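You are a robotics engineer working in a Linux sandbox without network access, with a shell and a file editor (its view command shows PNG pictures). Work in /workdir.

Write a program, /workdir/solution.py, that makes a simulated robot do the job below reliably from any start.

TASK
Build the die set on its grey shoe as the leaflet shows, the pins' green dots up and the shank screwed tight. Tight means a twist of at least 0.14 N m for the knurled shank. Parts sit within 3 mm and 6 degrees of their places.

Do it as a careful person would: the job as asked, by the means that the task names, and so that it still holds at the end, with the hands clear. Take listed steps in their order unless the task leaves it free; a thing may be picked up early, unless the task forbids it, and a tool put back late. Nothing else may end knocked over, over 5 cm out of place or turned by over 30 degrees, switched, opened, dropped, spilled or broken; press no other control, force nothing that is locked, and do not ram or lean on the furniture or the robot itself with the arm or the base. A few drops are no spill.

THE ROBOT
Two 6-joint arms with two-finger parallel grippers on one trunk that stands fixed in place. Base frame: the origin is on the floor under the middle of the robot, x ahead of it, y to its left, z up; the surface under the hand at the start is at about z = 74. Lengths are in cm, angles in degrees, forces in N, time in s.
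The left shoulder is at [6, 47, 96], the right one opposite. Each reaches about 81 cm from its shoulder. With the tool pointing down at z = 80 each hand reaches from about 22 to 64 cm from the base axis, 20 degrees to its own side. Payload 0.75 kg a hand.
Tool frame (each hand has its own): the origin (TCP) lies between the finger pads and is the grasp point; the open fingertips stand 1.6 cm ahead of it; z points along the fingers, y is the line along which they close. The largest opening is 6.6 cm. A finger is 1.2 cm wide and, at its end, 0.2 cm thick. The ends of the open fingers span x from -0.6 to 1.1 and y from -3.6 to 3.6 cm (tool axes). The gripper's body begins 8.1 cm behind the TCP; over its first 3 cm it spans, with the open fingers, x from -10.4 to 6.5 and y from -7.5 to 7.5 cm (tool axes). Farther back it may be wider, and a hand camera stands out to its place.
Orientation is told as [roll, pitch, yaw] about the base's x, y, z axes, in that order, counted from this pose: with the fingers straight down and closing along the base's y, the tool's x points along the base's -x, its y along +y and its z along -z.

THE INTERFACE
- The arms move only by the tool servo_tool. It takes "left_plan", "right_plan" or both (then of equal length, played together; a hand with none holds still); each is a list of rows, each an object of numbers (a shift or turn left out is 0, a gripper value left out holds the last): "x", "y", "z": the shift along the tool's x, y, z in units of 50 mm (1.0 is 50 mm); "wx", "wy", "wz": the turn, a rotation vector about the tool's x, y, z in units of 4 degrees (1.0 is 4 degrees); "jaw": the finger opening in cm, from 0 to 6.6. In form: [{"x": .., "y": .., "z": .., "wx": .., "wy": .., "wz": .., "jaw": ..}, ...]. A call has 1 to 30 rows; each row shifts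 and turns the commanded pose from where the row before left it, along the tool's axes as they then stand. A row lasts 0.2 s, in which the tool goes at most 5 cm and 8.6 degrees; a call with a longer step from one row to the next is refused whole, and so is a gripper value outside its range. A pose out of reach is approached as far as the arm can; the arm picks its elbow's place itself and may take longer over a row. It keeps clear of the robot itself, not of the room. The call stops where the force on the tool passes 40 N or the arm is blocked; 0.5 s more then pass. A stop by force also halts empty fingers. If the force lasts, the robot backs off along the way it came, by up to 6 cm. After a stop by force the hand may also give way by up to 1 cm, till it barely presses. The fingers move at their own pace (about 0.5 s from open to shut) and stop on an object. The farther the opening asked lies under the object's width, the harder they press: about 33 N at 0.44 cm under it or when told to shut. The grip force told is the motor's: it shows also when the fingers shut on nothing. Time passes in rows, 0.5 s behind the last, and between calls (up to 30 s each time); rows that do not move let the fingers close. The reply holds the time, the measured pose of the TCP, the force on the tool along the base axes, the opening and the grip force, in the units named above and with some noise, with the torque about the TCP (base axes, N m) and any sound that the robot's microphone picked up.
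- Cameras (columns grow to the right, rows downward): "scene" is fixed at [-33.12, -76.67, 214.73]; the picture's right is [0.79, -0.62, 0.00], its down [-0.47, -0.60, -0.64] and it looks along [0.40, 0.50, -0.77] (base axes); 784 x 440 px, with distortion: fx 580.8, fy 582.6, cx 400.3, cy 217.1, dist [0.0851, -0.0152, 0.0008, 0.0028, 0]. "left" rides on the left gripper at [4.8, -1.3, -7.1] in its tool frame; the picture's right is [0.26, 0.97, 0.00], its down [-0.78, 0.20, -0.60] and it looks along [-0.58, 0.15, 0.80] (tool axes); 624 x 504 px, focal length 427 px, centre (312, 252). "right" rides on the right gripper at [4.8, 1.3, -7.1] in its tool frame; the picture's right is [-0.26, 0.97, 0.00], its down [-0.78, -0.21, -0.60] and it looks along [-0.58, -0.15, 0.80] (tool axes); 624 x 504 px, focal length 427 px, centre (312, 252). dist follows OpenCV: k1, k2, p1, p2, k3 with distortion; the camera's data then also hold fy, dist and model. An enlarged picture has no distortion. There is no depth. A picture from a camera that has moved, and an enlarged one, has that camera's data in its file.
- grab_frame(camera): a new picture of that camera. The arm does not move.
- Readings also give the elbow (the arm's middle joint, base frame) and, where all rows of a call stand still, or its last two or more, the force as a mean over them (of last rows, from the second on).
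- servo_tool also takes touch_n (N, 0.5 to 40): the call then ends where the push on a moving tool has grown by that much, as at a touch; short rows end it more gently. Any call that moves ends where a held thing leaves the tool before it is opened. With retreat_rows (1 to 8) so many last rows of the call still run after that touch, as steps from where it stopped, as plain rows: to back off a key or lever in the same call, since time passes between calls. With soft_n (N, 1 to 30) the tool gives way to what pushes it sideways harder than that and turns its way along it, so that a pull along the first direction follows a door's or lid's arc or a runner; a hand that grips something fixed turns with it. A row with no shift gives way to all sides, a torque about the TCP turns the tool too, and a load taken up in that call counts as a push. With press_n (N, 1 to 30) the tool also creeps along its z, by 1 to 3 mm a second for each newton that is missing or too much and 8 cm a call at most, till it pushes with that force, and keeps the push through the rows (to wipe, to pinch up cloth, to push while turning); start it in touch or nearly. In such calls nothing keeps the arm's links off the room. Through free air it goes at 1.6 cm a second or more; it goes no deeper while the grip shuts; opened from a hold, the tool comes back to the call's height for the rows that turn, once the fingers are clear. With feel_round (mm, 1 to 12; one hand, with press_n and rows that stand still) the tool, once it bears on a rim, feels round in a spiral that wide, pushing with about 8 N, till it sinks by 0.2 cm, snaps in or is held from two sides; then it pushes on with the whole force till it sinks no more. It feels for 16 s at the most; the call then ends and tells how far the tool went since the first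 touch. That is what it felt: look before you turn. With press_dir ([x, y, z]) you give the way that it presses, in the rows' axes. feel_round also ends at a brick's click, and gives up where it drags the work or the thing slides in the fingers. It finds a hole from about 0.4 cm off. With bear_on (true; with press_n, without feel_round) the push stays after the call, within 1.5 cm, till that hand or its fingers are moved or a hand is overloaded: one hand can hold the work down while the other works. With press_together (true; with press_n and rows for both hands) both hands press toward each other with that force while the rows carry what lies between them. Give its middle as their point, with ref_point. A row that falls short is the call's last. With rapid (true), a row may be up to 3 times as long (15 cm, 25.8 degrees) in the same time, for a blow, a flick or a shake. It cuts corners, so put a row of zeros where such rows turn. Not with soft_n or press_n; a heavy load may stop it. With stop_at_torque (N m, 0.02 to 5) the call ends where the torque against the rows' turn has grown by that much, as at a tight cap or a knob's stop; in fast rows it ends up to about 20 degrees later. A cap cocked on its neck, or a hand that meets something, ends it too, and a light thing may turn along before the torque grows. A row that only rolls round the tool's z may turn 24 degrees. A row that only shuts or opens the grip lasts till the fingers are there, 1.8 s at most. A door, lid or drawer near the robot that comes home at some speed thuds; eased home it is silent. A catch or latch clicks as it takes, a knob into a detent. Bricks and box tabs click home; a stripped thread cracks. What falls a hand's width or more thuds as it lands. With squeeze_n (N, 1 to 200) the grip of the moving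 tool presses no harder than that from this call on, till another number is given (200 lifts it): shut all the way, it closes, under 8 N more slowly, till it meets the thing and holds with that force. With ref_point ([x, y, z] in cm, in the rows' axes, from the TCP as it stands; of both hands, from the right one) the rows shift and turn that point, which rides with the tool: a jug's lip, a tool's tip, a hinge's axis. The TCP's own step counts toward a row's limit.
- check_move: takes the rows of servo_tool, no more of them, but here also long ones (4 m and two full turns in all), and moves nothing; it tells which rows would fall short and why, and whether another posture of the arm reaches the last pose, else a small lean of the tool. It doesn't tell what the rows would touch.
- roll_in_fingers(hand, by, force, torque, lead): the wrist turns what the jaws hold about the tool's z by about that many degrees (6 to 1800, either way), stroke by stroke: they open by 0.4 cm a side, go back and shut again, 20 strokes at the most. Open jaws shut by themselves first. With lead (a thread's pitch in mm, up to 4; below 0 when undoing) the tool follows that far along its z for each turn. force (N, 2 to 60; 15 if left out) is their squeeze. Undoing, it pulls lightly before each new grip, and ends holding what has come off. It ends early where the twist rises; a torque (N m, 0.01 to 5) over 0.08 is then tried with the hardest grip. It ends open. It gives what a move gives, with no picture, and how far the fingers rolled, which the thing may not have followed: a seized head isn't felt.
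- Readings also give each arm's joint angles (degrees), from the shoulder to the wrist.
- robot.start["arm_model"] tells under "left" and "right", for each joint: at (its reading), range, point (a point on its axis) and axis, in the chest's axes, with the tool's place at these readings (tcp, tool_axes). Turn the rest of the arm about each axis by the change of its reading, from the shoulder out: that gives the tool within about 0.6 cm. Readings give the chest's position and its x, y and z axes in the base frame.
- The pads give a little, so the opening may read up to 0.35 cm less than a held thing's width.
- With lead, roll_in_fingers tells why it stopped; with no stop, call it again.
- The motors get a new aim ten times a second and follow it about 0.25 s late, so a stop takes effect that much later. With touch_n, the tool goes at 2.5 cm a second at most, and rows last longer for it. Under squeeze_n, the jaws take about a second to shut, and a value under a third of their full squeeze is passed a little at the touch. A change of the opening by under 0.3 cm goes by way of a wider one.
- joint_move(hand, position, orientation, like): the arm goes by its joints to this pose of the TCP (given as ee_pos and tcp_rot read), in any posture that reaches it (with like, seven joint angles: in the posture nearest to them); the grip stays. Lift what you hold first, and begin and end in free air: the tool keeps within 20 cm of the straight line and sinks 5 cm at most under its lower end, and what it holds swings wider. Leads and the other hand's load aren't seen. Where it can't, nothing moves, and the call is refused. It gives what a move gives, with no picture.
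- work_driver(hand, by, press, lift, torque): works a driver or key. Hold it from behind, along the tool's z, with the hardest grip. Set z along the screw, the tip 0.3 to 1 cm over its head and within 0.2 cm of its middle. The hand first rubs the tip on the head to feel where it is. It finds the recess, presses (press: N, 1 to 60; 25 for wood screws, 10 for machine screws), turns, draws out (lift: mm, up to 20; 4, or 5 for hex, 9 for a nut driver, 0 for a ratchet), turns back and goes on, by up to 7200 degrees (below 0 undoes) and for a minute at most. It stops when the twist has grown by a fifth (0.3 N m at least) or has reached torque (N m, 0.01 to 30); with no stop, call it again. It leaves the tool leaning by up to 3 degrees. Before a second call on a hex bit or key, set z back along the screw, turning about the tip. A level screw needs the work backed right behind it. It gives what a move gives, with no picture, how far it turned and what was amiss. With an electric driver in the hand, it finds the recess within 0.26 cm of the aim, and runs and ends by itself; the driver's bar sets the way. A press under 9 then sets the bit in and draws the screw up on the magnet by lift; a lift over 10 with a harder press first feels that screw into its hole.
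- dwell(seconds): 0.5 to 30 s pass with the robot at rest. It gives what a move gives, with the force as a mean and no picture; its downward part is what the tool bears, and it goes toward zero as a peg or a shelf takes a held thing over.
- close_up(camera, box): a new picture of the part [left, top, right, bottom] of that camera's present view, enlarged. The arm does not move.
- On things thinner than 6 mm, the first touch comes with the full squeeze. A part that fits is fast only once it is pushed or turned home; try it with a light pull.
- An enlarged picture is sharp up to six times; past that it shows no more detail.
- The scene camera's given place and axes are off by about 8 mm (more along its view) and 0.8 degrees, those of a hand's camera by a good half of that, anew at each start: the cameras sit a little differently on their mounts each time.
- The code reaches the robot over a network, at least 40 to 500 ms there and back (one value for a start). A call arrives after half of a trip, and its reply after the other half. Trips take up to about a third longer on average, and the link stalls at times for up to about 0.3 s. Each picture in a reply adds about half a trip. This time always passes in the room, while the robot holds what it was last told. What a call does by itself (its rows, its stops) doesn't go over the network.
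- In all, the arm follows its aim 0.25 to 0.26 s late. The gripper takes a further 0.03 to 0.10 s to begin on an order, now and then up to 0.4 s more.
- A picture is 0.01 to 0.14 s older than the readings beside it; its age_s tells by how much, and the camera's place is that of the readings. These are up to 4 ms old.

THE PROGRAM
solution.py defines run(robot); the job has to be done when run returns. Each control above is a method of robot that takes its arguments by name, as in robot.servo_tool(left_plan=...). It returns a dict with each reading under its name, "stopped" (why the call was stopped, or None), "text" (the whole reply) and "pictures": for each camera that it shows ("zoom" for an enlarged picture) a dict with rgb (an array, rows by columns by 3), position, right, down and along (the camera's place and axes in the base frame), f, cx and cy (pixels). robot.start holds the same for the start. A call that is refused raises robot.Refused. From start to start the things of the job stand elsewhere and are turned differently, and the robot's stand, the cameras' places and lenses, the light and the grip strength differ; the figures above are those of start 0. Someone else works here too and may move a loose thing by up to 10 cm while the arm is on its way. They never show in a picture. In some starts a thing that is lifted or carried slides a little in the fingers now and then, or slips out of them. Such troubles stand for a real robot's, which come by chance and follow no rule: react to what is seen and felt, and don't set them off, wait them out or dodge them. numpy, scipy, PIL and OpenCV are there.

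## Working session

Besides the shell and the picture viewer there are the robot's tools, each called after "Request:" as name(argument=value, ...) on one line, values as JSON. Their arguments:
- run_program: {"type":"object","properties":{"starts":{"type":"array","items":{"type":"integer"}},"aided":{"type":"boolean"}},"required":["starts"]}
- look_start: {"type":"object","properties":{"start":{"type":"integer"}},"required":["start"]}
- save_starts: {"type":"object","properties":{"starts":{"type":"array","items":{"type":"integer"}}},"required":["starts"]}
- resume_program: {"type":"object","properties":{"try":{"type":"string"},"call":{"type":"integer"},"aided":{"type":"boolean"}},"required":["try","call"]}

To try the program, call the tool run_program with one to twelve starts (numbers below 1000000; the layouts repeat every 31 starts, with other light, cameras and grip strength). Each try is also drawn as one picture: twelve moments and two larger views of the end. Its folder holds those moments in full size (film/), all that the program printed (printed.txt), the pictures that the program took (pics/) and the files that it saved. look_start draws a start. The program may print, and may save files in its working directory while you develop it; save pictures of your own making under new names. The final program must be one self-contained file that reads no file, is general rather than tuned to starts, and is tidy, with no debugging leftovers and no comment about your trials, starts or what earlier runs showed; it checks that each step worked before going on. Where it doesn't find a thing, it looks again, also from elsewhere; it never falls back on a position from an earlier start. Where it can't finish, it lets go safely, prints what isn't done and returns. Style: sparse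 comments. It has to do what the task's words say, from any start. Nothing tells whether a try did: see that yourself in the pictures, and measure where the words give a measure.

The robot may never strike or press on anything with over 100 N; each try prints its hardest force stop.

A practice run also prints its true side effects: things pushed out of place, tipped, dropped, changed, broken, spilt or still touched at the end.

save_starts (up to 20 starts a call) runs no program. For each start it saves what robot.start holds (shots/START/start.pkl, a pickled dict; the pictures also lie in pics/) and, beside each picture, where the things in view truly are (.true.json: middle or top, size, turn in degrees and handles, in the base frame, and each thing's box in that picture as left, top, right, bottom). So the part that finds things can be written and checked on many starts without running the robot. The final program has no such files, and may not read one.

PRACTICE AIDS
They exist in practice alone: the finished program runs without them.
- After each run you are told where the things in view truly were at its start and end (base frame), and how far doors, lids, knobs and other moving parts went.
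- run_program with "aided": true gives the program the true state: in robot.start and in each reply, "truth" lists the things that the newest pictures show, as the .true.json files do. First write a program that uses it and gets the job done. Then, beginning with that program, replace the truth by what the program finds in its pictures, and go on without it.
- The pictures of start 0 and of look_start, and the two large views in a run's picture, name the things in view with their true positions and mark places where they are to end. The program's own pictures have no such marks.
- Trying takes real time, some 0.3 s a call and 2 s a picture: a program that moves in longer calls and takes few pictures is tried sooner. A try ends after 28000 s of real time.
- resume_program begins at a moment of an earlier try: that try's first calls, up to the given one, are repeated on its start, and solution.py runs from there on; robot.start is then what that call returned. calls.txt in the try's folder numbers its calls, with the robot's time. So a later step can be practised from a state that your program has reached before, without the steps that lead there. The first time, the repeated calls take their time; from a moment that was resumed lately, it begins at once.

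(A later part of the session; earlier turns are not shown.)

View /workdir/runs/045_start620/film.png

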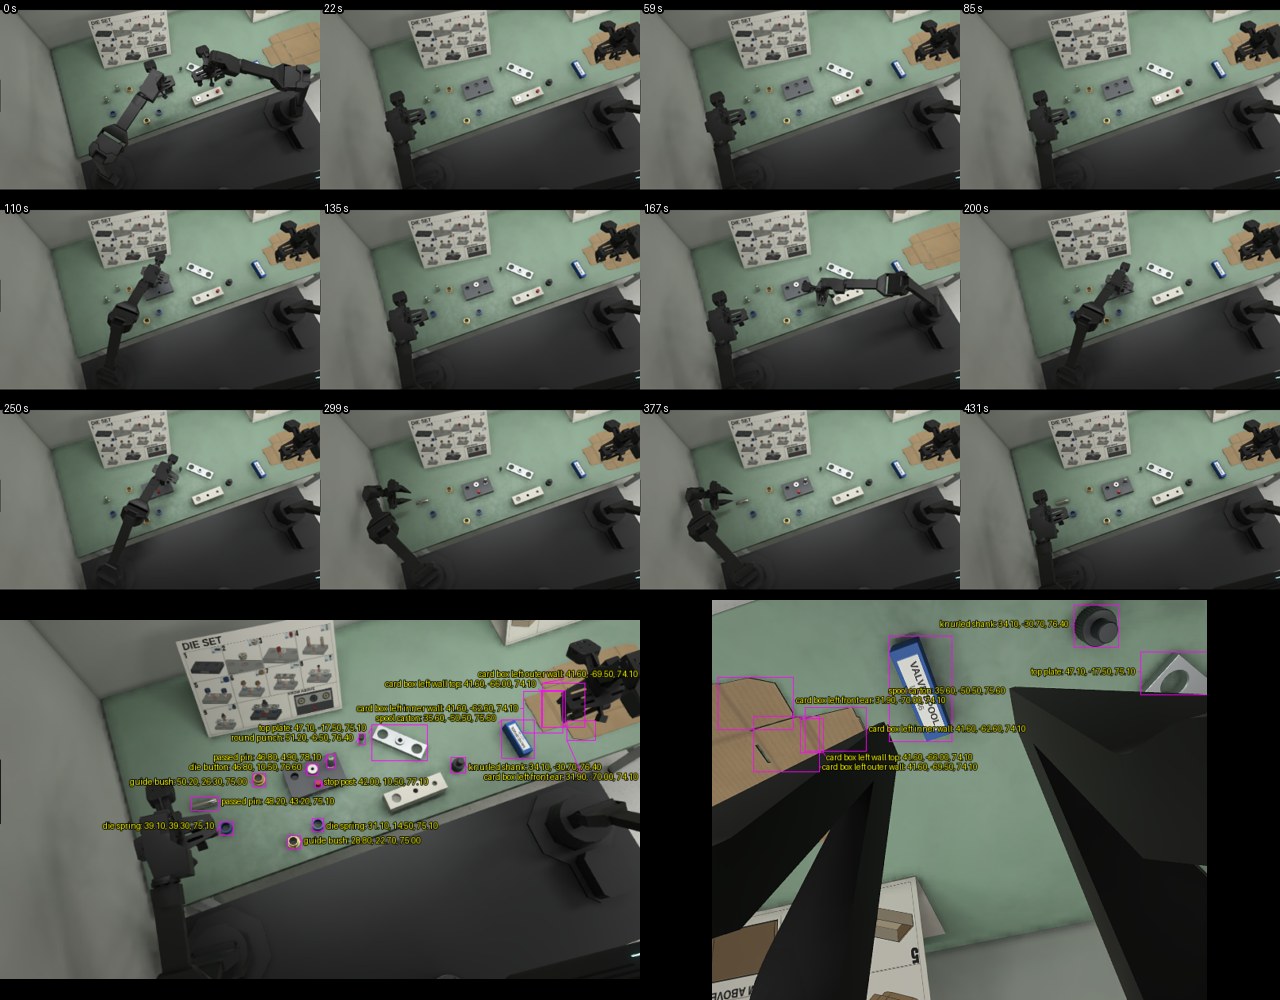

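```bash
cd /workdir; python3 dev/build.py dev; cat src/d_arm.py; cat dev/s dev/f dev/rd.py dev/tx.py
```

```text
2072 lines
# ---------------------------------------------------------------- the arms

OPEN = 6.6
# How far each joint's aim leads it when it has just moved, and how far at the most before it moves.
LEAD = np.array([0.17, 0.85, 0.33, 0.15, 0.1, 0.17]) * DEG
STICK = np.array([0.4, 1.1, 0.6, 0.6, 0.5, 0.6]) * DEG
WHOLE_ARM, WRIST, SHOULDER = [1] * 6, [0, 0, 0, 1, 1, 1], [0, 1, 0, 0, 0, 0]
# How far each joint gives, in radians per N cm.
SOFTNESS = DEG / np.array([150, 240, 210, 20, 38, 12])
# The upper front edge (x, z) of the room round its own stand that the robot keeps the hands out of.
STAND = np.array([16.9, 83.4])
# What is unknown about an arm: joint zeros, give under weight, base shift, camera mount, the rest.
ARM_SPREAD = np.r_[np.array([1, 0.8, 0.8, 2.5, 2.5, 2.5, 0.3, 0.3, 0.4]) * DEG, [0.6] * 3,
                   [0.4] * 3, [0.5 * DEG] * 3, [0.05] * 3, [0.15 * DEG] * 3]
MOUNT, REST = slice(12, 18), slice(18, 24)


class Arm:
    """One arm: its readings, its aim, and what has been learnt about where it truly is."""

    def __init__(self, robot, side):
        self.robot, self.side = robot, side
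        self.sign = 1 if side == "left" else -1
        model = robot.start["arm_model"][side]
        points = np.array(model["point"] + [model["tcp"]])
        self.shoulder = points[1] + robot.start["chest position"]
        self.links = norm(np.diff(points[[1, 3, 5, 7]], axis=0))
        self.take(robot.start)
        self.balls, self.lead, self.wary, self.stops = hand_balls(self, OPEN), np.zeros(6), 0.0, 0
        self.errors, self.slot = np.zeros(len(ARM_SPREAD)), None
        first = View(robot.start["pictures"][side], np.eye(4), self.jaw)
        self.nominal = pose([4.81, -1.26 * self.sign, -7.09], self.read[:3, :3].T @ first.told[:3, :3])
        self.tint, self.pairs = first.tint, []
        self.looked_from = self.reading_at(first)
        self.held, self.grip = None, None

    def take(self, reply):
        roll, pitch, yaw = np.array(reply[self.side + "_tcp_rot"]) * DEG
        self.read = pose(reply[self.side + "_ee_pos"], rot_z(yaw) @ rot_y(pitch) @ rot([roll, 0, 0]) @ DOWN)
        self.jaw = reply[self.side + "_gripper_width"]
        dbg(force=setattr(self, 'force', np.array(reply[self.side + "_wrist_force"])), r=setattr(self, 'reply', reply))

    def forward(self, q):
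        """The tool's pose, and a point on each joint's axis with that axis."""
        axes, R = [], np.eye(3)
        for angle, turn in zip(q, (rot_z, rot_y, rot_y, rot_z, rot_y, rot_z)):
            R = R @ turn(angle)
            axes.append(R)
        elbow = self.shoulder + self.links[0] * axes[1][:, 2]
        wrist = elbow + self.links[1] * axes[2][:, 2]
        return (pose(wrist + self.links[2] * R[:, 2], R), np.array([self.shoulder] * 2 + [elbow] + [wrist] * 3),
                np.array([A[:, i] for A, i in zip(axes, (2, 1, 1, 2, 1, 2))]))

    def joints(self, T):
        upper, fore, hand = self.links
        w = T[:3, 3] - hand * T[:3, 2] - self.shoulder
        bend = np.arccos(np.clip((w @ w - upper ** 2 - fore ** 2) / (2 * upper * fore), -1, 1))
        swivel = np.arctan2(w[1], w[0])
        lift = np.arctan2(np.hypot(w[0], w[1]), w[2]) - np.arctan2(fore * np.sin(bend), upper + fore * np.cos(bend))
        M = (rot_z(swivel) @ rot_y(lift + bend)).T @ T[:3, :3]
        return np.array([swivel, lift, bend, np.arctan2(M[1, 2], M[0, 2]), np.arccos(np.clip(M[2, 2], -1, 1)),
                         np.arctan2(M[2, 1], -M[2, 0])])

    def jacobian(self, q, point):
        _, points, axes = self.forward(q)
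        return np.c_[np.cross(axes, point - points), axes].T

    def error_map(self, read):
        """The matrix that takes the arm's errors to the nudge from the read pose to the true one."""
        q = self.joints(read)
        J = self.jacobian(q, read[:3, 3])
        weight = np.sin([q[1], q[1] + q[2], q[1] + q[2] + q[4]])
        return np.c_[J, J[:, [1, 2, 4]] * weight, np.eye(6)[:, :3], np.zeros((6, 6)), np.eye(6)]

    def true(self, read):
        return nudged(read, self.error_map(read) @ self.errors)

    def reading_for(self, T):
        read = T
        for _ in range(3):
            read = nudged(read, gap(self.true(read), T))
        return read

    @property
    def tool(self):
        return self.true(self.read)

    @property
    def mount(self):
        return nudged(self.nominal, self.errors[MOUNT])

    @property
    def drag(self):
        """The joints' leads in this posture: the shoulder's friction grows as the arm reaches out."""
        return LEAD * np.where(SHOULDER, np.sqrt(norm(self.read[:2, 3] - self.shoulder[:2]) / 52), 1)

    def heading_to(self, p):
        return np.arctan2(p[1] - self.shoulder[1], p[0] - self.shoulder[0])

    def spare(self, T):
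        """About how many degrees the joints have to spare with the tool truly at T."""
        read = nudged(T, -self.error_map(T) @ self.errors)
        q = self.joints(read) / DEG
        X = apply(read, self.balls[:, :3])
        beyond = X[:, ::2] - STAND
        stand = norm(np.maximum(beyond, 0)) + np.minimum(beyond.max(1), 0)
        room = (np.minimum(stand, norm(X[:, :2] - self.shoulder[:2]) - 7) - self.balls[:, 3]).min()
        return min(81 - q[1], min((q[2] - 17) / 2.5, 4 * room) - self.wary, 155 - q[2], 110 - abs(q[3]), q[4] - 2,
                   125 - q[4], 172 - abs(q[5]))

    def within_reach(self, T):
        """The pose drawn toward the shoulder as far as a stretched arm needs."""
        wrist = apply(T, [0, 0, -self.links[2]]) - self.shoulder
        limit = np.sqrt(max((self.links[:2].sum() - 2.5) ** 2 - wrist[2] ** 2, 400))
        return shifted(T, unit(wrist * [1, 1, 0]) * min(0, limit - norm(wrist[:2])))

    def call(self, name, **arguments):
        try:
            reply = getattr(self.robot, name)(**arguments)
        except self.robot.Refused as refusal:
            raise Trouble(f"the robot refused a call ({refusal})") from refusal
        self.take(reply)
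        return reply

    def send(self, goals, step=4.0, turn=8.0, wait=0, jaw=None, touching=False, **options):
        """Moves from the read pose through the given ones. Gives why the move was stopped, or None."""
        rows, aim, before = [], self.read, self.joints(self.read)
        for goal in goals:
            d, bends = gap(aim, goal), [self.joints(T)[2] + 0.05 for T in (aim, goal)]
            n = int(max(norm(d[:3]) / step, norm(d[3:]) / DEG / turn, 32 * np.ptp(np.log(bends)) / step)) + 1
            for _ in range(n):
                values = np.r_[d[:3] @ aim[:3, :3] / 5, d[3:] @ aim[:3, :3] / (4 * DEG)] / n
                rows.append(dict(zip(("x", "y", "z", "wx", "wy", "wz"), values.tolist())))
                aim = nudged(aim, d / n)
        rows += [{"x": 0.0} for _ in range(wait)]
        if jaw is not None:
            rows[0]["jaw"] = float(jaw)
        for i in range(0, len(rows), 30):
            stopped = self.call("servo_tool", **{self.side + "_plan": rows[i:i + 30]}, **options)["stopped"]
            if stopped:
                self.lead, self.stops = np.zeros(6), self.stops + 1
                return stopped
        went = wrap(self.joints(self.read) - before)
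        self.lead = self.lead + wrap(self.joints(aim) - before) - went
        if not touching:
            self.lead = np.where(abs(went) > 0.25 * DEG, np.sign(went) * self.drag, np.clip(self.lead, -STICK, STICK))
        return None

    def edge_to(self, T, point=PAD, using=WHOLE_ARM, push=0.0, stir=0.0, touching=False, step=1.0):
        """One small move toward the true pose T that allows for the joints' friction.

        It leaves the tool's point pushing down with so many newtons, after stirring it round by so many cm.
        """
        tool, q = self.tool, self.joints(self.read)
        wanted = np.r_[apply(T, point) - apply(tool, point), gap(tool, T)[3:]]
        J = self.jacobian(q, apply(self.read, point))
        weight = np.array([1, 1, 0, 0.1, 0.1, 3] if using is WRIST else
                          [0, 0, 1, 0, 0, 0] if using is SHOULDER else [1, 1, 1, 10, 10, 10])
        A = J * weight[:, None] * using
        dq = np.linalg.solve(A.T @ A + 0.3 * np.eye(6), A.T @ (weight * wanted)) - push * J[2] * SOFTNESS
        moving = ramp(abs(dq), 0.04 * DEG, 0.16 * DEG)
        take_up = moving * np.sign(dq) * self.drag - self.lead
        if not touching:
            take_up[(moving > 0.5) & (abs(dq) < 0.45 * DEG) & (take_up * dq < 0)] = 0
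        first, last = (nudged(self.read, self.jacobian(q, self.read[:3, 3]) @ d) for d in (take_up, take_up + dq))
        goals = [first] if abs(take_up[1]) > 0.5 * DEG and not push else []
        if stir:
            goals += [shifted(last, stir * r * np.array([np.cos(k), np.sin(k), 0]))
                      for k, r in enumerate((0.5, 1, 1, 1, 1, 1, 1, 0.8, 0.6, 0.4, 0.2))]
        return self.send(goals + [last], step=step, turn=3.0, touching=touching)

    def swoop(self, point):
        """How the tool's point moves as the shoulder alone lowers it by a cm."""
        v = self.jacobian(self.joints(self.read), apply(self.read, point))[:3, 1]
        return v / -v[2]

    def settle(self, T, point=PAD, within=0.06, rise=0.15, tries=12):
        """Closes in on the true pose T till the tool's point is that near to it sideways and in height."""
        for attempt in range(tries):
            tool, ease = self.tool, 1 + 0.07 * attempt
            high = (apply(tool, point) - apply(T, point))[2]
            level = abs(high) < rise * ease
            goal = shifted(T, -self.swoop(point) * (high if level else np.clip(high, 0, rise / 2)))
            miss = norm((apply(goal, point) - apply(tool, point))[:2])
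            square = norm(gap(tool, T)[3:]) < max(0.7, 5 * within) * DEG * ease
            if level and square and miss < within * ease:
                return True
            if self.edge_to(goal, point, WRIST if level and square and miss < 0.18 else WHOLE_ARM):
                break
        return False

    def roll(self, angle, step=20 * DEG, **options):
        """Turns the tool about its own axis. Gives why it was stopped, or None."""
        return self.send([self.read @ pose(0, rot_z(angle * k / 3)) for k in (1, 2, 3)], turn=step / DEG, **options)

    def twist(self):
        """The torque with which the wrist turns the tool clockwise, friction included."""
        torques = [self.call("dwell", seconds=0.5)[self.side + "_torque"] for _ in range(3)]
        return -np.mean(torques, axis=0) @ self.read[:3, 2]

    def reading_at(self, view):
        """The read pose for a picture, by how the camera's told place has gone with the readings so far."""
        R, eye = view.told[:3, :3] @ self.nominal[:3, :3].T, view.told[:3, 3]
        self.pairs.append(np.c_[R, np.eye(3), eye - self.read[:3, 3]])
        rows = np.vstack(self.pairs)
        return pose(eye - rows[-3:, :6] @ np.linalg.lstsq(rows[:, :6], rows[:, 6], rcond=None)[0], R)

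    def picture(self):
        view = View(self.robot.grab_frame(camera=self.side)["pictures"][self.side], self.mount, self.jaw, self.tint)
        view.arm, view.read, self.tint = self, self.reading_at(view), view.tint
        return view

    def place_camera(self, view):
        """Sets the view's pose by what is known now. Gives its nudge for each of the arm's errors."""
        tool, J = self.true(view.read), self.error_map(view.read)
        view.mount = self.mount
        view.T = tool @ view.mount
        J[:3] += np.cross(J[3:].T, view.eye - tool[:3, 3]).T
        J[:, MOUNT] = np.kron(np.eye(2), tool[:3, :3])
        return J


def fit_mount(arm, views):
    """The camera's nudge on its mount, with its covariance, from the fingers' outlines."""
    t = np.linspace(0.1, 0.9, 12)[:, None]
    points = np.vstack([a + (b - a) * t for a, b in FINGER_LINES])
    along = np.repeat(unit(FINGER_LINES[:, 1] - FINGER_LINES[:, 0]), len(t), axis=0)
    prior, d = np.diag(ARM_SPREAD[MOUNT] ** -2.0), np.zeros(6)
    for reach in (60, 45, 30, 20, 12, 8, 5, 3, 3):
        H, g = prior.copy(), -prior @ d
        for view, side in itertools.product(views, (1, -1)):
            view.T = nudged(arm.nominal, d)
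            X = (points + [0, view.jaw / 2, 0]) * [1, side, 1]
            uv, n, _ = view.normals(X, along * [1, side, 1] * side)
            k = np.arange(-reach, reach + 0.1, 0.25)
            line, width = uv[:, None] + n[:, None] * k[:, None], n[:, None] * (1 + reach / 20)
            inner, outer = (sample(view.rgb, line + s * width)[..., 1] for s in (-1, 1))
            step = (outer - inner) / (outer + inner + 30 if reach > 6 else 150)
            miss, z = k[step.argmax(1)], view.depth(X)
            good = (step.max(1) > 0.1) & (abs(miss) < reach) & (uv > 4).all(1) & (uv < view.size - 5).all(1)
            G = np.c_[n, -(n * (uv - view.centre)).sum(1) / view.f] @ view.T[:3, :3].T * (view.f / z)[:, None]
            J = -np.c_[G, np.cross(X - view.eye, G)]
            w = good / (1 + (4 * miss / reach) ** 2) / max(1.0, reach / 5) ** 2
            H, g = H + J.T @ (J * w[:, None]), g + J.T @ (w * miss)
        d = d + np.linalg.solve(H, g)
    return d, np.linalg.inv(H)


#!/bin/bash
# s NNN [all]: notable lines of a batch
for r in /workdir/runs/$1_*; do echo "## $(basename $r) $(tail -1 $r/dbg.txt | cut -c1-90)"; /workdir/dev/d $r | grep -E "TROUBLE|strained|STOPPED|SLID|home [1-9]|CRASH|DROP${2:+|$2}" | grep -v "torque grew" | sed -E 's/([0-9]\.[0-9]{2})[0-9]+/\1/g' | cut -c1-130 | head -${3:-14}; done
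#!/bin/bash
# f run from-regex lines
/workdir/dev/d /workdir/runs/$1 | grep -v -E "leads|torque grew|PIC|slide\?|sink" | sed -E 's/([0-9]\.[0-9]{1})[0-9]+( -?[0-9]+\.[0-9])[0-9]+( [0-9]+\.[0-9])[0-9]+\]/\1\2\3]/; s/([0-9]\.[0-9]{2})[0-9]+/\1/g; s/, \[[0-9., ]+\],/,/' | cut -c1-120 | awk "/$2/{p=1} p" | head -$3
"""rd.py run side a b: readings"""
from lib import *
st,L=load(sys.argv[1]); h=sys.argv[2]
for i in range(int(sys.argv[3]),int(sys.argv[4])+1):
    n,k,r=L[i-1]
    if h+'_ee_pos' in r: print(i,n[:5],len(k.get(h+'_plan',[])),r.get('clock'),r[h+'_ee_pos'],r[h+'_tcp_rot'],r[h+'_gripper_width'],r[h+'_finger_force'],r[h+'_wrist_force'],r[h+'_joint angles'][1:4:2],(r.get('stopped') or '')[:60])
    else: print(i,n,[(t['centre'],t['tilt']) for t in r.get('truth') or [] if len(sys.argv)>5 and sys.argv[5] in t['name']])
from lib import *
st,L=load(sys.argv[1])
for i in map(int,sys.argv[2:]):
    n,k,r=L[i-1]; t=r['text']; print(i,n,{a:b for a,b in k.items() if 'plan' not in a},'|',' '.join(l for l in t.splitlines() if not l.startswith(('left_','right_','chest','clock')))[:700])
```

```bash
cd /workdir && cat src/f_plan.py; sed -n 1,40p src/g_job.py
```

```text
# ---------------------------------------------------------------- planning

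# Where a part can be held, the proper way first: how high on it the fingertips end, its width there,
# and where they end when they come from its foot.
GRIPS = {"button": [(1.15, 3.0, 1.7)], "post": [(1.8, 1.8, 2.8)], "spring": [(0.9, 3.4, 1.3)],
         "pin": [(2.9, 2.2, 4.3), (5.0, 2.2, 6.0), (1.0, 2.2, 2.0)], "plate": [(0.3, 5.0, 1.0), (1.45, 2.6, 2.2)],
         "bush": [(0.9, 3.0, 0.9)], "punch": [(3.8, 1.8, 4.6)], "shank": [(1.2, 3.6, 2.2), (3.1, 1.95, 4.4)]}
ALL_TURNS = np.arange(0, 360, 10) * DEG
WIDE, NARROW = 1.6, 0.8
Hold = collections.namedtuple("Hold", "grip width makeshift")
Carry = collections.namedtuple("Carry", "cost arm hold goal")


def hold_for(kind, lean=0.0, rank=0, yaw=0.0):
    """The hold of a tool that leans so much against the part, about the closing line."""
    (top, width, foot), R = GRIPS[kind][rank], hand_axes(yaw, lean)
    half = 0.3 * abs(np.cos(lean)) + 0.48 * abs(np.sin(lean))
    if kind == "bush" and np.cos(lean) < 0.4:
        width = 2 * SHAPES[kind].radius
    return Hold(inv(pose((top + half if np.cos(lean) > -0.1 else foot - half) * UP - R @ PAD, R)), width, rank > 0)


def holds_for(kind):
    shape = SHAPES[kind]
    holds = [hold_for(kind, lean * DEG, rank, yaw * DEG) for rank in range(len(GRIPS[kind]))
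             for lean in range(-180, 180, 4) for yaw in (range(0, 180, 15) if shape.box and rank else (0,))]
    for side in (1, -1) if shape.height < OPEN - WIDE and not shape.box else ():
        by_the_ends = pose(PAD, rot([side * np.pi / 2, 0, 0])) @ pose(-shape.height / 2 * UP)
        holds.append(Hold(by_the_ends, shape.height, True))
    return holds


def hand_balls(arm, jaw):
    """The hand as balls (x, y, z, r) in its own axes, with the margin that each is to keep."""
    balls = [(x, side * (jaw / 2 + y), TIP_Z - d, 0.05 + 0.1 * d)
             for d in (0, 0.8, 1.6, 2.5, 3.5, 4.5, 6, 7.5) for side in (1, -1)
             for x in np.linspace(-0.25 - 0.362 * d, 0.72 + 0.225 * d, 3) for y in (0.1 * d, 0.22 + 0.44 * d)]
    balls += [(x, y, -8.3, 1.0) for x in (-3, -1, 1, 2.5) for y in np.linspace(-7.5, 7.5, 11)]
    return np.array(balls + [(5.4, -1.4 * arm.sign, -8, 2.4), (-8.3, 0, -11.5, 4.5), (0, 0, -20, 6)])


def room_for(world, X, ignore):
    """How far each point is from the bench and all that stands on it."""
    gaps = [b.distance(X) for b in world.bodies if b is not ignore]
    return np.min(gaps + [X[:, 2] - TABLE, world.leaflet.distance(X) - 0.5], axis=0)


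def hand_room(world, tool, balls, ignore=None):
    return room_for(world, apply(tool, balls[:, :3]), ignore) - balls[:, 3]


def drawn_back(tool, height):
    """The tool's pose drawn back along the fingers till it stands so much higher."""
    return shifted(tool, tool[:3, 2] * height / min(tool[2, 2], -0.6))


def route(world, arm, goal):
    """Read poses by which the hand and its load go up, across and down to the read pose goal."""
    way = gap(arm.read, goal)
    if norm(way[:2]) < 2.5 and norm(way[3:]) < 10 * DEG:
        return [goal]
    balls, first, last = hand_balls(arm, arm.jaw if arm.held else OPEN), arm.joints(arm.read), arm.joints(goal)
    if arm.held:
        balls = np.vstack([balls, np.pad(apply(arm.grip, arm.held.shape.hull), ((0, 0), (0, 1)))])
    stops = np.linspace(0, 1, 2 + int(max(norm(way[:2]) / 3.8, abs(last - first).max() / (15 * DEG))))
    path = [pose(arm.read[:3, 3] + k * way[:3], arm.forward(first + k * (last - first))[0][:3, :3]) for k in stops]
    hulls, level = [b.hull for b in world.bodies if b is not arm.held], TABLE
    for T in path:
        X = apply(arm.true(T), balls[:, :3])
        ground = np.full(len(X), TABLE + (0.0 if arm.held and not world.missing() else 7.7))
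        for hull in hulls:
            near = norm(X[:, None, :2] - hull[:, :2]).min(1) < balls[:, 3] + 4.0
            ground[near] = np.maximum(ground[near], hull[:, 2].max())
        level = max(level, T[2, 3] + (ground + 3.0 + balls[:, 3] - X[:, 2]).max())
    path = [arm.within_reach(shifted(T, max(0, level - T[2, 3]) * UP)) for T in path]
    for T, _ in itertools.product(path[1:-1], range(10)):
        T[0, 3] -= (world.leaflet.distance(apply(arm.true(T), balls[:, :3])) - balls[:, 3]).min() < 2
    return path + [goal]


def opening_at(world, arm, body, tool, width):
    """How far the fingers can open round the part with the tool there."""
    roomy = hand_room(world, tool, hand_balls(arm, width + WIDE), body).min() > 0
    return min(OPEN, width + (WIDE if roomy else NARROW))


def stance(world, arm, body, T, hold, slack=0.0):
    """The cost and the turn about the part's axis with which the arm best holds the part at T."""
    wide, narrow = (hand_balls(arm, hold.width + more) for more in (WIDE, NARROW))
    best, least = (np.inf, None), abs(lean_of(T) + lean_of(hold.grip) - np.pi)
    for angle in (0, np.pi) if body.shape.box else ALL_TURNS:
        turn = pose(0, rot_z(angle))
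        tool = T @ turn @ inv(hold.grip)
        askew = abs(wrap(np.arctan2(-tool[0, 1], tool[1, 1]) - arm.heading_to(T[:3, 3]))) / DEG
        cost = 0.12 * askew + 0.4 * max(0, askew - 115) + 25 * (abs(tool[2, 1]) + np.pi - lean_of(tool) - least)
        if cost > best[0] or abs(tool[2, 1]) > 0.45 or tool[2, 2] > -0.58 + 0.1 * slack:
            continue
        spare = arm.spare(tool) + 2 * slack
        if spare > 0.5:
            on_the_way = min(arm.spare(shifted(tool, 5 * UP)), arm.spare(drawn_back(tool, 6)) + 4.5)
            spare = min(spare, on_the_way + 2 * slack)
            room = hand_room(world, tool, wide, body)
            cost += 3 * max(0, 5 - spare) + 25 * max(0, (np.minimum(wide[:, 3], 0.6) - room).max())
            if spare > 0.5 and cost < best[0] and hand_room(world, tool, narrow, body).min() > -0.3 * slack:
                best = (cost, turn)
    return best


def free_spots(world, body, giver, taker):
    """Upright poses on the bare bench, the handiest for the two arms first."""
    shape, spots = body.shape, []
    for x, y, yaw in itertools.product(range(27, 57, 2), range(-28, 46, 2), range(0, 180, 30) if shape.box else (0,)):
        T = pose([x, y, TABLE], rot_z(yaw * DEG))
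        X = apply(T, shape.hull * [1, 1, 0] + UP)
        room = min(o.distance(X).min() for o in world.loose if o is not body)
        on_bench = x > world.front + 4 and X[:, 0].min() > max(21, world.front + 0.5)
        if room > 1.8 and on_bench and world.leaflet.distance(X).min() > 5:
            stretch = [max(0, norm(T[:2, 3] - arm.shoulder[:2]) - 55) for arm in (giver, taker)]
            cramped = max(0, (4.5 if lean_of(body.T) < 0.6 else 7.5) - room)
            spots.append((stretch[0] + 1.5 * stretch[1] + 2 * cramped + 0.05 * norm(T[:2, 3] - body.xy), T))
    return [T for _, T in sorted(spots, key=lambda spot: spot[0])]


def resting_place(world, arm):
    """A pose close by in which the arm can let go of its part: upright if it can be, or else as it hangs."""
    body, hold = arm.held, Hold(arm.grip, arm.jaw, False)
    body.T = arm.tool @ arm.grip
    spots = free_spots(world, body, arm, arm)
    spots = sorted(spots, key=lambda T: norm(T[:2, 3] - body.xy))[:80] + spots[:80]
    spots += [shifted(body.T, [*(T[:2, 3] - body.xy), 0]) for T in spots]
    lowest = np.vstack([body.shape.hull, apply(inv(arm.grip), hand_balls(arm, arm.jaw)[:12, :3] + 0.1 * UP)])
    for slack, T in itertools.product((0.0, 1.5), spots):
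        T = shifted(T, (TABLE - apply(T, lowest)[:, 2].min()) * UP)
        clear = all(other.distance(apply(T, lowest)).min() > 1.0 for other in world.bodies if other is not body)
        if clear and stance(world, arm, body, T, hold, slack)[0] < 40 + 40 * slack:
            return T
    return None


class Planner:
    """Finds the way in which a part is best taken up and carried on toward its seat."""

    def __init__(self, world, body, slack=0.0):
        self.world, self.body, self.slack, self.known = world, body, slack, {}
        self.holds = holds_for(body.kind)

    def holding(self, arm, T, index):
        key = arm.side, T.tobytes(), index
            self.known[key] = stance(self.world, arm, self.body, T, self.holds[index], self.slack)[0]

    def carry(self, source, goal, rough=False):
        """The cheapest way for one hand to take the part from one pose to another."""
        grips, makeshift = np.array([h.grip for h in self.holds]), np.array([h.makeshift for h in self.holds])
        tilts = np.array([abs(lean_of(T) - np.arccos(-grips[:, 2, 2])) / DEG for T in (source, goal)])
        efforts = (0.3 if rough else 1) * (tilts + 0.02 * tilts ** 2).mean(0)
        efforts += 5 * (grips[:, 0, 2] > 0.42) + 30 * makeshift
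        best = Carry(np.inf, None, None, goal)
        usable = np.flatnonzero((tilts.max(0) < 53) & (rough | ~makeshift))
        for index, arm in itertools.product(usable[np.argsort(efforts[usable])], self.world.arms):
            cost = efforts[index] + 3 * max(0, norm(goal[:2, 3] - arm.shoulder[:2]) - 62) * (not rough)
            for T in (source, goal):
                if cost < best.cost:
                    cost += self.holding(arm, T, index)
            if cost < best.cost:
                best = Carry(cost, arm, self.holds[index], goal)
        return best

    def by_way_of(self, stages, enough):
        """The best first carry over stages of three poses: as the part is let go, as it then rests, and after that."""
        found = []
        for let_go, rest, after in stages:
            first = self.carry(self.body.T, let_go, rough=True)
            if first.cost < np.inf:
                found.append(first._replace(cost=first.cost + self.carry(rest, after).cost))
            if sum(carry.cost < np.inf for carry in found) == enough:
                break
        return min(found + [Carry(np.inf, None, None, None)], key=lambda carry: carry.cost)

    def next_carry(self, goal):
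        """To the goal itself, or to where it stands handier, or to where it lies handier; else None."""
        world, body, shape = self.world, self.body, self.body.shape
        lean, tipped = lean_of(body.T) / DEG, max((90, *shape.lying)) - 90

        def leaning(spot, degrees, yaw):
            return shape.resting(spot[:2, 3], TABLE, degrees * DEG, yaw) if degrees else spot

        def standing(spot):
            """A hand turns a part by a right angle at most; a stout one tips onto its foot by itself."""
            return [leaning(spot, tipped, yaw) for yaw in ALL_TURNS[::3]] if tipped and lean > 95 else [spot]

        best, detour = self.carry(body.T, goal), 45 if body.kind in ("post", "punch") else 22
        giver = self.carry(body.T, body.T, rough=True).arm if best.cost > detour + 8 else None
        if giver and lean < 135:
            spots = free_spots(world, body, giver, world.arms[0])[:60:2]
            relay = self.by_way_of([(T, spot, goal) for spot in spots for T in standing(spot)], 8)
            if relay.cost + detour < best.cost:
                best = relay
        if giver and best.cost == np.inf:
            spots = free_spots(world, body, giver, giver)[:18:3]
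            best = self.by_way_of([(T, spot, spot) for spot in spots for T in standing(spot)], 8)
            if best.cost == np.inf and not shape.box:
                leans = max(shape.lying[0], lean - 75), shape.lying[0], tipped
                stages = [[leaning(spot, a, yaw) for a in leans] for spot in spots for yaw in ALL_TURNS[::3]]
                best = self.by_way_of(stages, 8)
        return best if best.cost < np.inf else None


def view_pose(world, arm, target, distance, slant, turn=0.0):
    """A clear pose from which the camera sees the target above the fingers, if it can be past all else; or None."""
    ray, balls, hindered = arm.nominal[:3, :3] @ unit([0, -0.2, 1]), hand_balls(arm, OPEN), []
    for farther, lean in itertools.product((0, 3, 6), np.r_[slant - 25:46:4, slant - 29:-26:-4]):
        R = hand_axes(arm.heading_to(target) + turn * DEG, lean * DEG)
        eye = target - (distance + farther) * R @ ray
        T = pose(eye - R @ arm.nominal[:3, 3], R)
        if arm.spare(T) > 2 and hand_room(world, T, balls, arm.held).min() > 2.5:
            if not any(b.hides(eye, target[None] - 0.7 * UP, 0)[0] for b in world.bodies if b.distance(target) > 0):
                return T
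            hindered.append(T)
    return hindered[0] if hindered else None
# ---------------------------------------------------------------- the job

# The leaflet's steps: the part, its seat on the shoe and the heights above it at which it has to find a way in.
STEPS = [("button", (0, ROW_Y, 1.6), (0.9,)), ("post", (0, POST_Y, 1.4), (1.1,)),
         ("pin", (PIN_X, ROW_Y, 0.5), (2.0,)), ("pin", (-PIN_X, ROW_Y, 0.5), (2.0,)),
         ("spring", (PIN_X, ROW_Y, 2.5), (5.2,)), ("spring", (-PIN_X, ROW_Y, 2.5), (5.2,)),
         ("bush", (PIN_X, ROW_Y, 4.7), (3.0,)), ("bush", (-PIN_X, ROW_Y, 4.7), (3.0,)),
         ("plate", (0, ROW_Y, 5.25), (2.45, 1.45)),
         ("punch", (0, ROW_Y, 3.85), (3.7,)), ("shank", (0, ROW_Y, 7.3), (1.5,))]
PITCH, SHANK_HOME, TIGHT = 0.15, 6.7, 0.2
PARK = (27, 45, 108)
SURVEY = {"left": [(26, 42), (42, 38), (42, 14), (26, 16)], "right": [(26, -24), (42, -22), (36, -6), (24, -2)]}


class Job:
    def __init__(self, robot):
        self.robot = robot
        self.arms = [Arm(robot, "left"), Arm(robot, "right")]
        self.world = Map(self.arms)
        self.out, self.view, self.twist = None, None, 0.0
        self.steps, self.finds, self.patience = list(STEPS), [], 220

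    # -------- moving and looking

    def gets_to(self, arm, T, **options):
        """Goes up, across and down to about the pose T. Gives whether it has got there."""
        if self.out not in (None, arm):
            self.park(self.out)
        self.out = arm
        goal = arm.within_reach(arm.reading_for(T))
        for step in (4.0, 2.0, 1.0, 1.0):
            stopped = arm.send(route(self.world, arm, goal), step=step, wait=1, **options)
            self.check_hold(arm)
            if not stopped and norm(gap(arm.read, goal)[:3]) < 3:
                return True
        return False

    def travel(self, arm, T, **options):
        if not self.gets_to(arm, T, **options):
            arm.wary += 1
```

Request:
run_program(starts=[620,621,634], aided=true)

```text
start 620: the program ran to its end; ended at 1033 s after 640 calls; force stops 0; side effects: none; picture: runs/046_start620/film.png
truly, at the start (base frame, cm): passed pin middle [48.0, 40.1, 77.6], turned -26.0 degrees; die spring middle [39.1, 39.3, 75.1], turned -96.0 degrees; guide bush middle [28.8, 22.7, 75.0], turned 90.0 degrees; passed pin middle [52.4, 32.4, 77.6], turned 169.0 degrees; die spring middle [31.1, 14.5, 75.1], turned -161.0 degrees; guide bush middle [50.2, 26.3, 75.0], turned 126.0 degrees; die button middle [30.0, -8.9, 78.1], turned -88.0 degrees; stop post middle [30.4, -20.9, 78.6], turned -88.0 degrees; top plate middle [47.1, -17.5, 75.1], turned -136.0 degrees; round punch middle [51.2, -6.5, 76.4], turned -133.0 degrees; knurled shank middle [34.1, -30.7, 76.4], turned 62.0 degrees; die shoe middle [45.1, 10.5, 75.2], turned -90.0 degrees; punch holder middle [30.2, -14.9, 76.0], turned -88.0 degrees
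truly, at the end (base frame, cm): passed pin middle [46.9, 16.1, 78.1], turned -58.0 degrees; guide bush middle [46.9, 16.1, 79.7], turned 101.0 degrees; passed pin middle [46.7, 4.9, 78.1], turned 140.0 degrees; guide bush middle [46.7, 4.9, 79.7], turned 94.0 degrees; stop post middle [42.0, 10.5, 77.1], turned -61.0 degrees; top plate middle [46.8, 10.5, 80.4], turned -91.0 degrees; knurled shank middle [46.8, 10.5, 83.2], turned 115.0 degrees; spool carton middle [35.6, -50.5, 75.6], turned -87.0 degrees; card box left inner wall middle [41.6, -62.6, 74.1], turned to 0.0 degrees (shut 90.0, open 0.0); card box left front ear middle [31.9, -70.0, 74.1], turned to 0.0 degrees (shut 90.0, open 0.0); card box left wall top middle [41.6, -66.0, 74.1], turned to 0.0 degrees (shut 90.0, open 0.0); card box left outer wall middle [41.6, -69.5, 74.1], turned to 0.0 degrees (shut 90.0, open 0.0); punch holder middle [30.2, -14.8, 76.0], turned -88.0 degrees
truly, parts that move: card box left inner wall turns from 90 (shut) to 0 (open) degrees: 0 at the start, 0 to 0 on the way, 0 at the end; card box left front ear turns from 90 (shut) to 0 (open) degrees: 0 at the start, 0 to 0 on the way, 0 at the end; card box left wall top turns from 90 (shut) to 0 (open) degrees: 0 at the start, 0 to 0 on the way, 0 at the end; card box left outer wall turns from 90 (shut) to 0 (open) degrees: 0 at the start, 0 to 0 on the way, 0 at the end
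Setback: the button has slipped out of the hand.
Setback: the pin has slid in the fingers.
Setback: the plate has slipped out of the hand.
The die set is built, and its shank is tightened with 0.26 N m.

start 621: the program ran to its end; ended at 913 s after 671 calls; force stops 0; side effects: none; picture: runs/046_start621/film.png
truly, at the start (base frame, cm): passed pin middle [38.3, 28.0, 77.6], turned 21.0 degrees; die spring middle [62.4, 0.7, 75.1], turned -138.0 degrees; guide bush middle [32.1, 32.1, 75.0], turned -114.0 degrees; passed pin middle [63.4, 20.8, 77.6], turned -78.0 degrees; guide bush middle [45.0, 26.2, 75.0], turned -61.0 degrees; die button middle [36.1, -6.0, 78.1], turned -90.0 degrees; stop post middle [36.1, -18.0, 78.6], turned -90.0 degrees; top plate middle [54.4, -11.6, 75.1], turned -144.0 degrees; round punch middle [42.5, -13.1, 76.4], turned -72.0 degrees; knurled shank middle [28.9, -9.7, 76.4], turned 124.0 degrees; punch holder middle [36.1, -12.0, 76.0], turned -90.0 degrees; die shoe middle [45.1, 10.5, 75.2], turned -90.0 degrees
truly, at the end (base frame, cm): passed pin middle [46.9, 16.1, 78.1], turned 11.0 degrees; guide bush middle [46.9, 16.1, 79.7], turned -117.0 degrees; passed pin middle [46.7, 4.9, 78.1], turned -98.0 degrees; guide bush middle [46.7, 4.9, 79.7], turned -69.0 degrees; stop post middle [42.0, 10.5, 77.1], turned -61.0 degrees; top plate middle [46.8, 10.5, 80.4], turned -92.0 degrees; knurled shank middle [46.8, 10.5, 83.2], turned 143.0 degrees; spool carton middle [35.6, -50.5, 75.6], turned -87.0 degrees; card box left inner wall middle [41.6, -62.6, 74.1], turned to 0.0 degrees (shut 90.0, open 0.0); card box left front ear middle [31.9, -70.0, 74.1], turned to 0.0 degrees (shut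 90.0, open 0.0); card box left wall top middle [41.6, -66.0, 74.1], turned to 0.0 degrees (shut 90.0, open 0.0); card box left outer wall middle [41.6, -69.5, 74.1], turned to 0.0 degrees (shut 90.0, open 0.0)
truly, parts that move: card box left inner wall turns from 90 (shut) to 0 (open) degrees: 0 at the start, 0 to 0 on the way, 0 at the end; card box left front ear turns from 90 (shut) to 0 (open) degrees: 0 at the start, 0 to 0 on the way, 0 at the end; card box left wall top turns from 90 (shut) to 0 (open) degrees: 0 at the start, 0 to 0 on the way, 0 at the end; card box left outer wall turns from 90 (shut) to 0 (open) degrees: 0 at the start, 0 to 0 on the way, 0 at the end
The die set is built, and its shank is tightened with 0.27 N m.

start 634: the program ran to its end; ended at 847 s after 598 calls; force stops 1, the hardest at 40 N; side effects: none; picture: runs/046_start634/film.png
truly, at the start (base frame, cm): passed pin middle [31.8, 31.1, 77.6], turned -103.0 degrees; die spring middle [35.0, 1.6, 75.1], turned 53.0 degrees; guide bush middle [56.3, 26.5, 75.0], turned 59.0 degrees; passed pin middle [61.2, 9.0, 77.6], turned -145.0 degrees; die spring middle [41.1, 13.1, 75.1], turned -37.0 degrees; guide bush middle [42.9, 25.5, 75.0], turned 140.0 degrees; die button middle [35.4, -9.5, 78.1], turned -66.0 degrees; stop post middle [40.3, -20.4, 78.6], turned -66.0 degrees; top plate middle [55.1, -21.1, 75.1], turned -166.0 degrees; round punch middle [58.5, -13.4, 76.4], turned 97.0 degrees; knurled shank middle [51.2, -2.4, 76.4], turned 131.0 degrees; punch holder middle [37.8, -15.0, 76.0], turned -66.0 degrees; die shoe middle [50.1, 10.5, 75.2], turned -90.0 degrees
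truly, at the end (base frame, cm): passed pin middle [51.9, 16.1, 78.1], turned -103.0 degrees; guide bush middle [51.7, 4.9, 79.7], turned 44.0 degrees; passed pin middle [51.7, 4.9, 78.1], turned -154.0 degrees; guide bush middle [51.9, 16.1, 79.7], turned 135.0 degrees; stop post middle [47.0, 10.5, 77.1], turned -21.0 degrees; top plate middle [51.8, 10.5, 80.4], turned -92.0 degrees; knurled shank middle [51.8, 10.5, 83.2], turned 156.0 degrees; spool carton middle [40.6, -50.5, 75.6], turned -87.0 degrees; card box left inner wall middle [46.6, -62.6, 74.1], turned to 0.0 degrees (shut 90.0, open 0.0); card box left front ear middle [36.9, -70.0, 74.1], turned to 0.0 degrees (shut 90.0, open 0.0); card box left wall top middle [46.6, -66.0, 74.1], turned to 0.0 degrees (shut 90.0, open 0.0)
truly, parts that move: card box left inner wall turns from 90 (shut) to 0 (open) degrees: 0 at the start, 0 to 0 on the way, 0 at the end; card box left wall top turns from 90 (shut) to 0 (open) degrees: 0 at the start, 0 to 0 on the way, 0 at the end; card box left front ear turns from 90 (shut) to 0 (open) degrees: 0 at the start, 0 to 0 on the way, 0 at the end
The die set is built, and its shank is tightened with 0.25 N m.
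```

```bash
cd /workdir && dev/s 046; cat > solution.py <<'E'
def run(robot):
    print(robot.start["text"][:1800])
    print(robot.start.get("stopped"))
    robot.grab_frame(camera="left")
    robot.grab_frame(camera="scene")
E
```

```text
## 046_start620 [639]  screwed ([46.8, 10.5, 83.2], [80.7, 85.6], 0, 115.0)
[60] STOPPED stopped in row 1 (left hand): the held thing left the tool; the commanded pose is now the measured one
[61] TROUBLE the button has slipped out of the hand
[166] SLID pin [-0.1 0. -2.21 -0.08 -0.03 0.01] 1.06
[166] TROUBLE the pin has slid in the fingers
[370] STOPPED stopped in row 1 (left hand): the held thing left the tool; the commanded pose is now the measured one
[370] TROUBLE the plate has slipped out of the hand
## 046_start621 [670]  screwed ([46.8, 10.5, 83.2], [80.7, 85.6], 0, 143.0)
[40] strained 0.1 [('shoe', 0.85, 0.19)]
[40] strained 0.3 [('shoe', 0.86, 0.46)]
[55] SLID button [0.01 -0.01 0.37 1.09 0.62 0.] 0.74
[57] strained 0.1 [('shoe', 0.83, 0.17)]
[57] strained 0.3 [('shoe', 0.82, 0.44)]
[161] home 1 0.04 0.41 8.2 ([46.8, 4.9, 78.1], [74.5, 81.7], 0, -100.0)
[203] home 1 0.06 0.20 8.0 ([46.8, 16.1, 78.1], [74.5, 81.7], 0, 11.0)
[309] home 1 -0.01 0.21 10.8 ([46.9, 16.1, 77.6], [76.5, 78.7], 0, -113.0)
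[514] SLID punch [-0.03 0.03 -0.02 3.82 4.45 0.] 0.8
[537] home 1 0.42 0.68 5.8 ([46.9, 10.4, 80.6], [78.2, 83.1], 1, -30.0)
## 046_start634 [597]  screwed ([51.8, 10.5, 83.2], [80.7, 85.6], 0, 156.0)
[125] STOPPED stopped in row 3 (left hand): the force on the tool passed its limit at 40 N (the readings are from after the stop);
[183] home 1 0.04 0.77 4.6 ([51.8, 16.1, 78.1], [74.5, 81.7], 1, -102.0)
[316] SLID bush [-0. 0.01 0. 4.1 7.17 -0.] 1.08
[328] home 1 0.09 0.60 6.3 ([51.8, 16.1, 79.7], [78.7, 80.7], 0, 140.0)
```

Request:
resume_program(try="045_start620", call=181)

```text
start 620: the program ran to its end; ended at 298 s after 2 calls; force stops 0; side effects: none; picture: runs/047_start620/film.png
truly, at the start (base frame, cm): passed pin middle [48.0, 40.1, 77.6], turned -26.0 degrees; die spring middle [39.1, 39.3, 75.1], turned -96.0 degrees; guide bush middle [28.8, 22.7, 75.0], turned 90.0 degrees; passed pin middle [52.4, 32.4, 77.6], turned 169.0 degrees; die spring middle [31.1, 14.5, 75.1], turned -161.0 degrees; guide bush middle [50.2, 26.3, 75.0], turned 126.0 degrees; die button middle [30.0, -8.9, 78.1], turned -88.0 degrees; stop post middle [30.4, -20.9, 78.6], turned -88.0 degrees; top plate middle [47.1, -17.5, 75.1], turned -136.0 degrees; round punch middle [51.2, -6.5, 76.4], turned -133.0 degrees; knurled shank middle [34.1, -30.7, 76.4], turned 62.0 degrees; die shoe middle [45.1, 10.5, 75.2], turned -90.0 degrees; punch holder middle [30.2, -14.9, 76.0], turned -88.0 degrees
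truly, at the end (base frame, cm): passed pin middle [48.2, 43.2, 75.1], turned -3.0 degrees; die spring middle [39.1, 39.3, 75.1], turned -96.0 degrees; guide bush middle [28.8, 22.7, 75.0], turned 90.0 degrees; passed pin middle [46.8, 4.9, 78.1], turned 139.0 degrees; die spring middle [31.1, 14.5, 75.1], turned -161.0 degrees; guide bush middle [50.2, 26.3, 75.0], turned 126.0 degrees; die button middle [46.8, 10.5, 76.6], turned -57.0 degrees; stop post middle [42.0, 10.5, 77.1], turned -61.0 degrees; top plate middle [47.1, -17.5, 75.1], turned -136.0 degrees; round punch middle [51.2, -6.5, 76.4], turned -133.0 degrees; knurled shank middle [34.1, -30.7, 76.4], turned 62.0 degrees; spool carton middle [35.6, -50.5, 75.6], turned -87.0 degrees; die shoe middle [45.1, 10.5, 75.2], turned -90.0 degrees; card box left inner wall middle [41.6, -62.6, 74.1], turned to 0.0 degrees (shut 90.0, open 0.0); card box left front ear middle [31.9, -70.0, 74.1], turned to 0.0 degrees (shut 90.0, open 0.0); card box left wall top middle [41.6, -66.0, 74.1], turned to 0.0 degrees (shut 90.0, open 0.0)
truly, parts that move: card box left inner wall turns from 90 (shut) to 0 (open) degrees: 0 at the start, 0 to 0 on the way, 0 at the end; card box left front ear turns from 90 (shut) to 0 (open) degrees: 0 at the start, 0 to 0 on the way, 0 at the end; card box left wall top turns from 90 (shut) to 0 (open) degrees: 0 at the start, 0 to 0 on the way, 0 at the end; card box left outer wall turns from 90 (shut) to 0 (open) degrees: 0 at the start, 0 to 0 on the way, 0 at the end
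clock: 297.0
left_ee_pos: [48.55, 47.74, 87.41]
left_tcp_rot: [-7.8, -45.6, -93.5]
left_wrist_force: [0.5, -0.6, -0.2]
left_torque: [-0.11, 0.03, 0.0]
left_gripper_width: 3.76
left_finger_force: 0.1
left_joint angles: [-17.6, 36.5, 0.0, 84.2, 37.6, 88.5, -125.6]
left_elbow: [27.6, 53.91, 116.6]
right_ee_pos: [27.1, -45.98, 108.22]
right_tcp_rot: [1.1, -4.7, 1.2]
right_wrist_force: [0.3, 0.3, 0.2]
right_torque: [-0.03, -0.02, -0.02]
right_gripper_width: 3.28
right_finger_force: 0.1
right_joint angles: [1.7, -31.0, 0.0, 114.6, 1.1, 91.8, 0.6]
right_elbow: [-4.31, -47.31, 124.8]
left joints allow a turn about the tool's z of: [50.0, -300.0]
the left forearm leant on something, up to 30 N
chest position: [0.01, -0.01, 96.01]
chest axes: [[1.0, 0.0001, 0.0], [-0.0001, 1.0, 0.0], [0.0, 0.0, 1.0]]
stops so far: 1
stopped in row 16 (left hand): the arm was blocked; the commanded pose is now the measured one
stopped in row 16 (left hand): the arm was blocked; the commanded pose is now the measured one
```

Request:
resume_program(try="045_start620", call=184)

```text
start 620: the program ran to its end; ended at 305 s after 2 calls; force stops 0; side effects: none; picture: runs/048_start620/film.png
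truly, at the start (base frame, cm): passed pin middle [48.0, 40.1, 77.6], turned -26.0 degrees; die spring middle [39.1, 39.3, 75.1], turned -96.0 degrees; guide bush middle [28.8, 22.7, 75.0], turned 90.0 degrees; passed pin middle [52.4, 32.4, 77.6], turned 169.0 degrees; die spring middle [31.1, 14.5, 75.1], turned -161.0 degrees; guide bush middle [50.2, 26.3, 75.0], turned 126.0 degrees; die button middle [30.0, -8.9, 78.1], turned -88.0 degrees; stop post middle [30.4, -20.9, 78.6], turned -88.0 degrees; top plate middle [47.1, -17.5, 75.1], turned -136.0 degrees; round punch middle [51.2, -6.5, 76.4], turned -133.0 degrees; knurled shank middle [34.1, -30.7, 76.4], turned 62.0 degrees; die shoe middle [45.1, 10.5, 75.2], turned -90.0 degrees; punch holder middle [30.2, -14.9, 76.0], turned -88.0 degrees
truly, at the end (base frame, cm): passed pin middle [48.2, 43.2, 75.1], turned -3.0 degrees; die spring middle [39.1, 39.3, 75.1], turned -96.0 degrees; guide bush middle [28.8, 22.7, 75.0], turned 90.0 degrees; passed pin middle [46.8, 4.9, 78.1], turned 139.0 degrees; die spring middle [31.1, 14.5, 75.1], turned -161.0 degrees; guide bush middle [50.2, 26.3, 75.0], turned 126.0 degrees; die button middle [46.8, 10.5, 76.6], turned -57.0 degrees; stop post middle [42.0, 10.5, 77.1], turned -61.0 degrees; top plate middle [47.1, -17.5, 75.1], turned -136.0 degrees; round punch middle [51.2, -6.5, 76.4], turned -133.0 degrees; knurled shank middle [34.1, -30.7, 76.4], turned 62.0 degrees; spool carton middle [35.6, -50.5, 75.6], turned -87.0 degrees; die shoe middle [45.1, 10.5, 75.2], turned -90.0 degrees; card box left inner wall middle [41.6, -62.6, 74.1], turned to 0.0 degrees (shut 90.0, open 0.0); leaflet middle [75.7, 14.5, 87.3], turned -96.0 degrees; card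 box left front ear middle [31.9, -70.0, 74.1], turned to 0.0 degrees (shut 90.0, open 0.0)
truly, parts that move: card box left inner wall turns from 90 (shut) to 0 (open) degrees: 0 at the start, 0 to 0 on the way, 0 at the end; card box left front ear turns from 90 (shut) to 0 (open) degrees: 0 at the start, 0 to 0 on the way, 0 at the end; card box left wall top turns from 90 (shut) to 0 (open) degrees: 0 at the start, 0 to 0 on the way, 0 at the end
clock: 304.4
left_ee_pos: [49.21, 46.95, 85.82]
left_tcp_rot: [0.4, -49.1, -102.7]
left_wrist_force: [2.5, -0.2, -1.3]
left_torque: [0.09, -0.14, 0.14]
left_gripper_width: 3.76
left_finger_force: 0.1
left_joint angles: [-17.6, 39.4, 0.0, 84.0, 41.0, 87.3, -133.9]
left_elbow: [28.5, 54.11, 115.4]
right_ee_pos: [27.09, -45.98, 108.22]
right_tcp_rot: [1.1, -4.7, 1.2]
right_wrist_force: [-0.1, 0.2, 0.1]
right_torque: [-0.03, -0.01, -0.01]
right_gripper_width: 3.28
right_finger_force: 0.1
right_joint angles: [1.7, -31.0, 0.0, 114.6, 1.1, 91.8, 0.6]
right_elbow: [-4.31, -47.31, 124.8]
left joints allow a turn about the tool's z of: [40.0, -300.0]
the left forearm leant on something, up to 25 N
chest position: [0.01, -0.01, 96.01]
chest axes: [[1.0, 0.0, 0.0], [0.0, 1.0, 0.0], [0.0, 0.0, 1.0]]
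stops so far: 4
stopped in row 11 (left hand): the arm was blocked; the commanded pose is now the measured one
stopped in row 11 (left hand): the arm was blocked; the commanded pose is now the measured one
```

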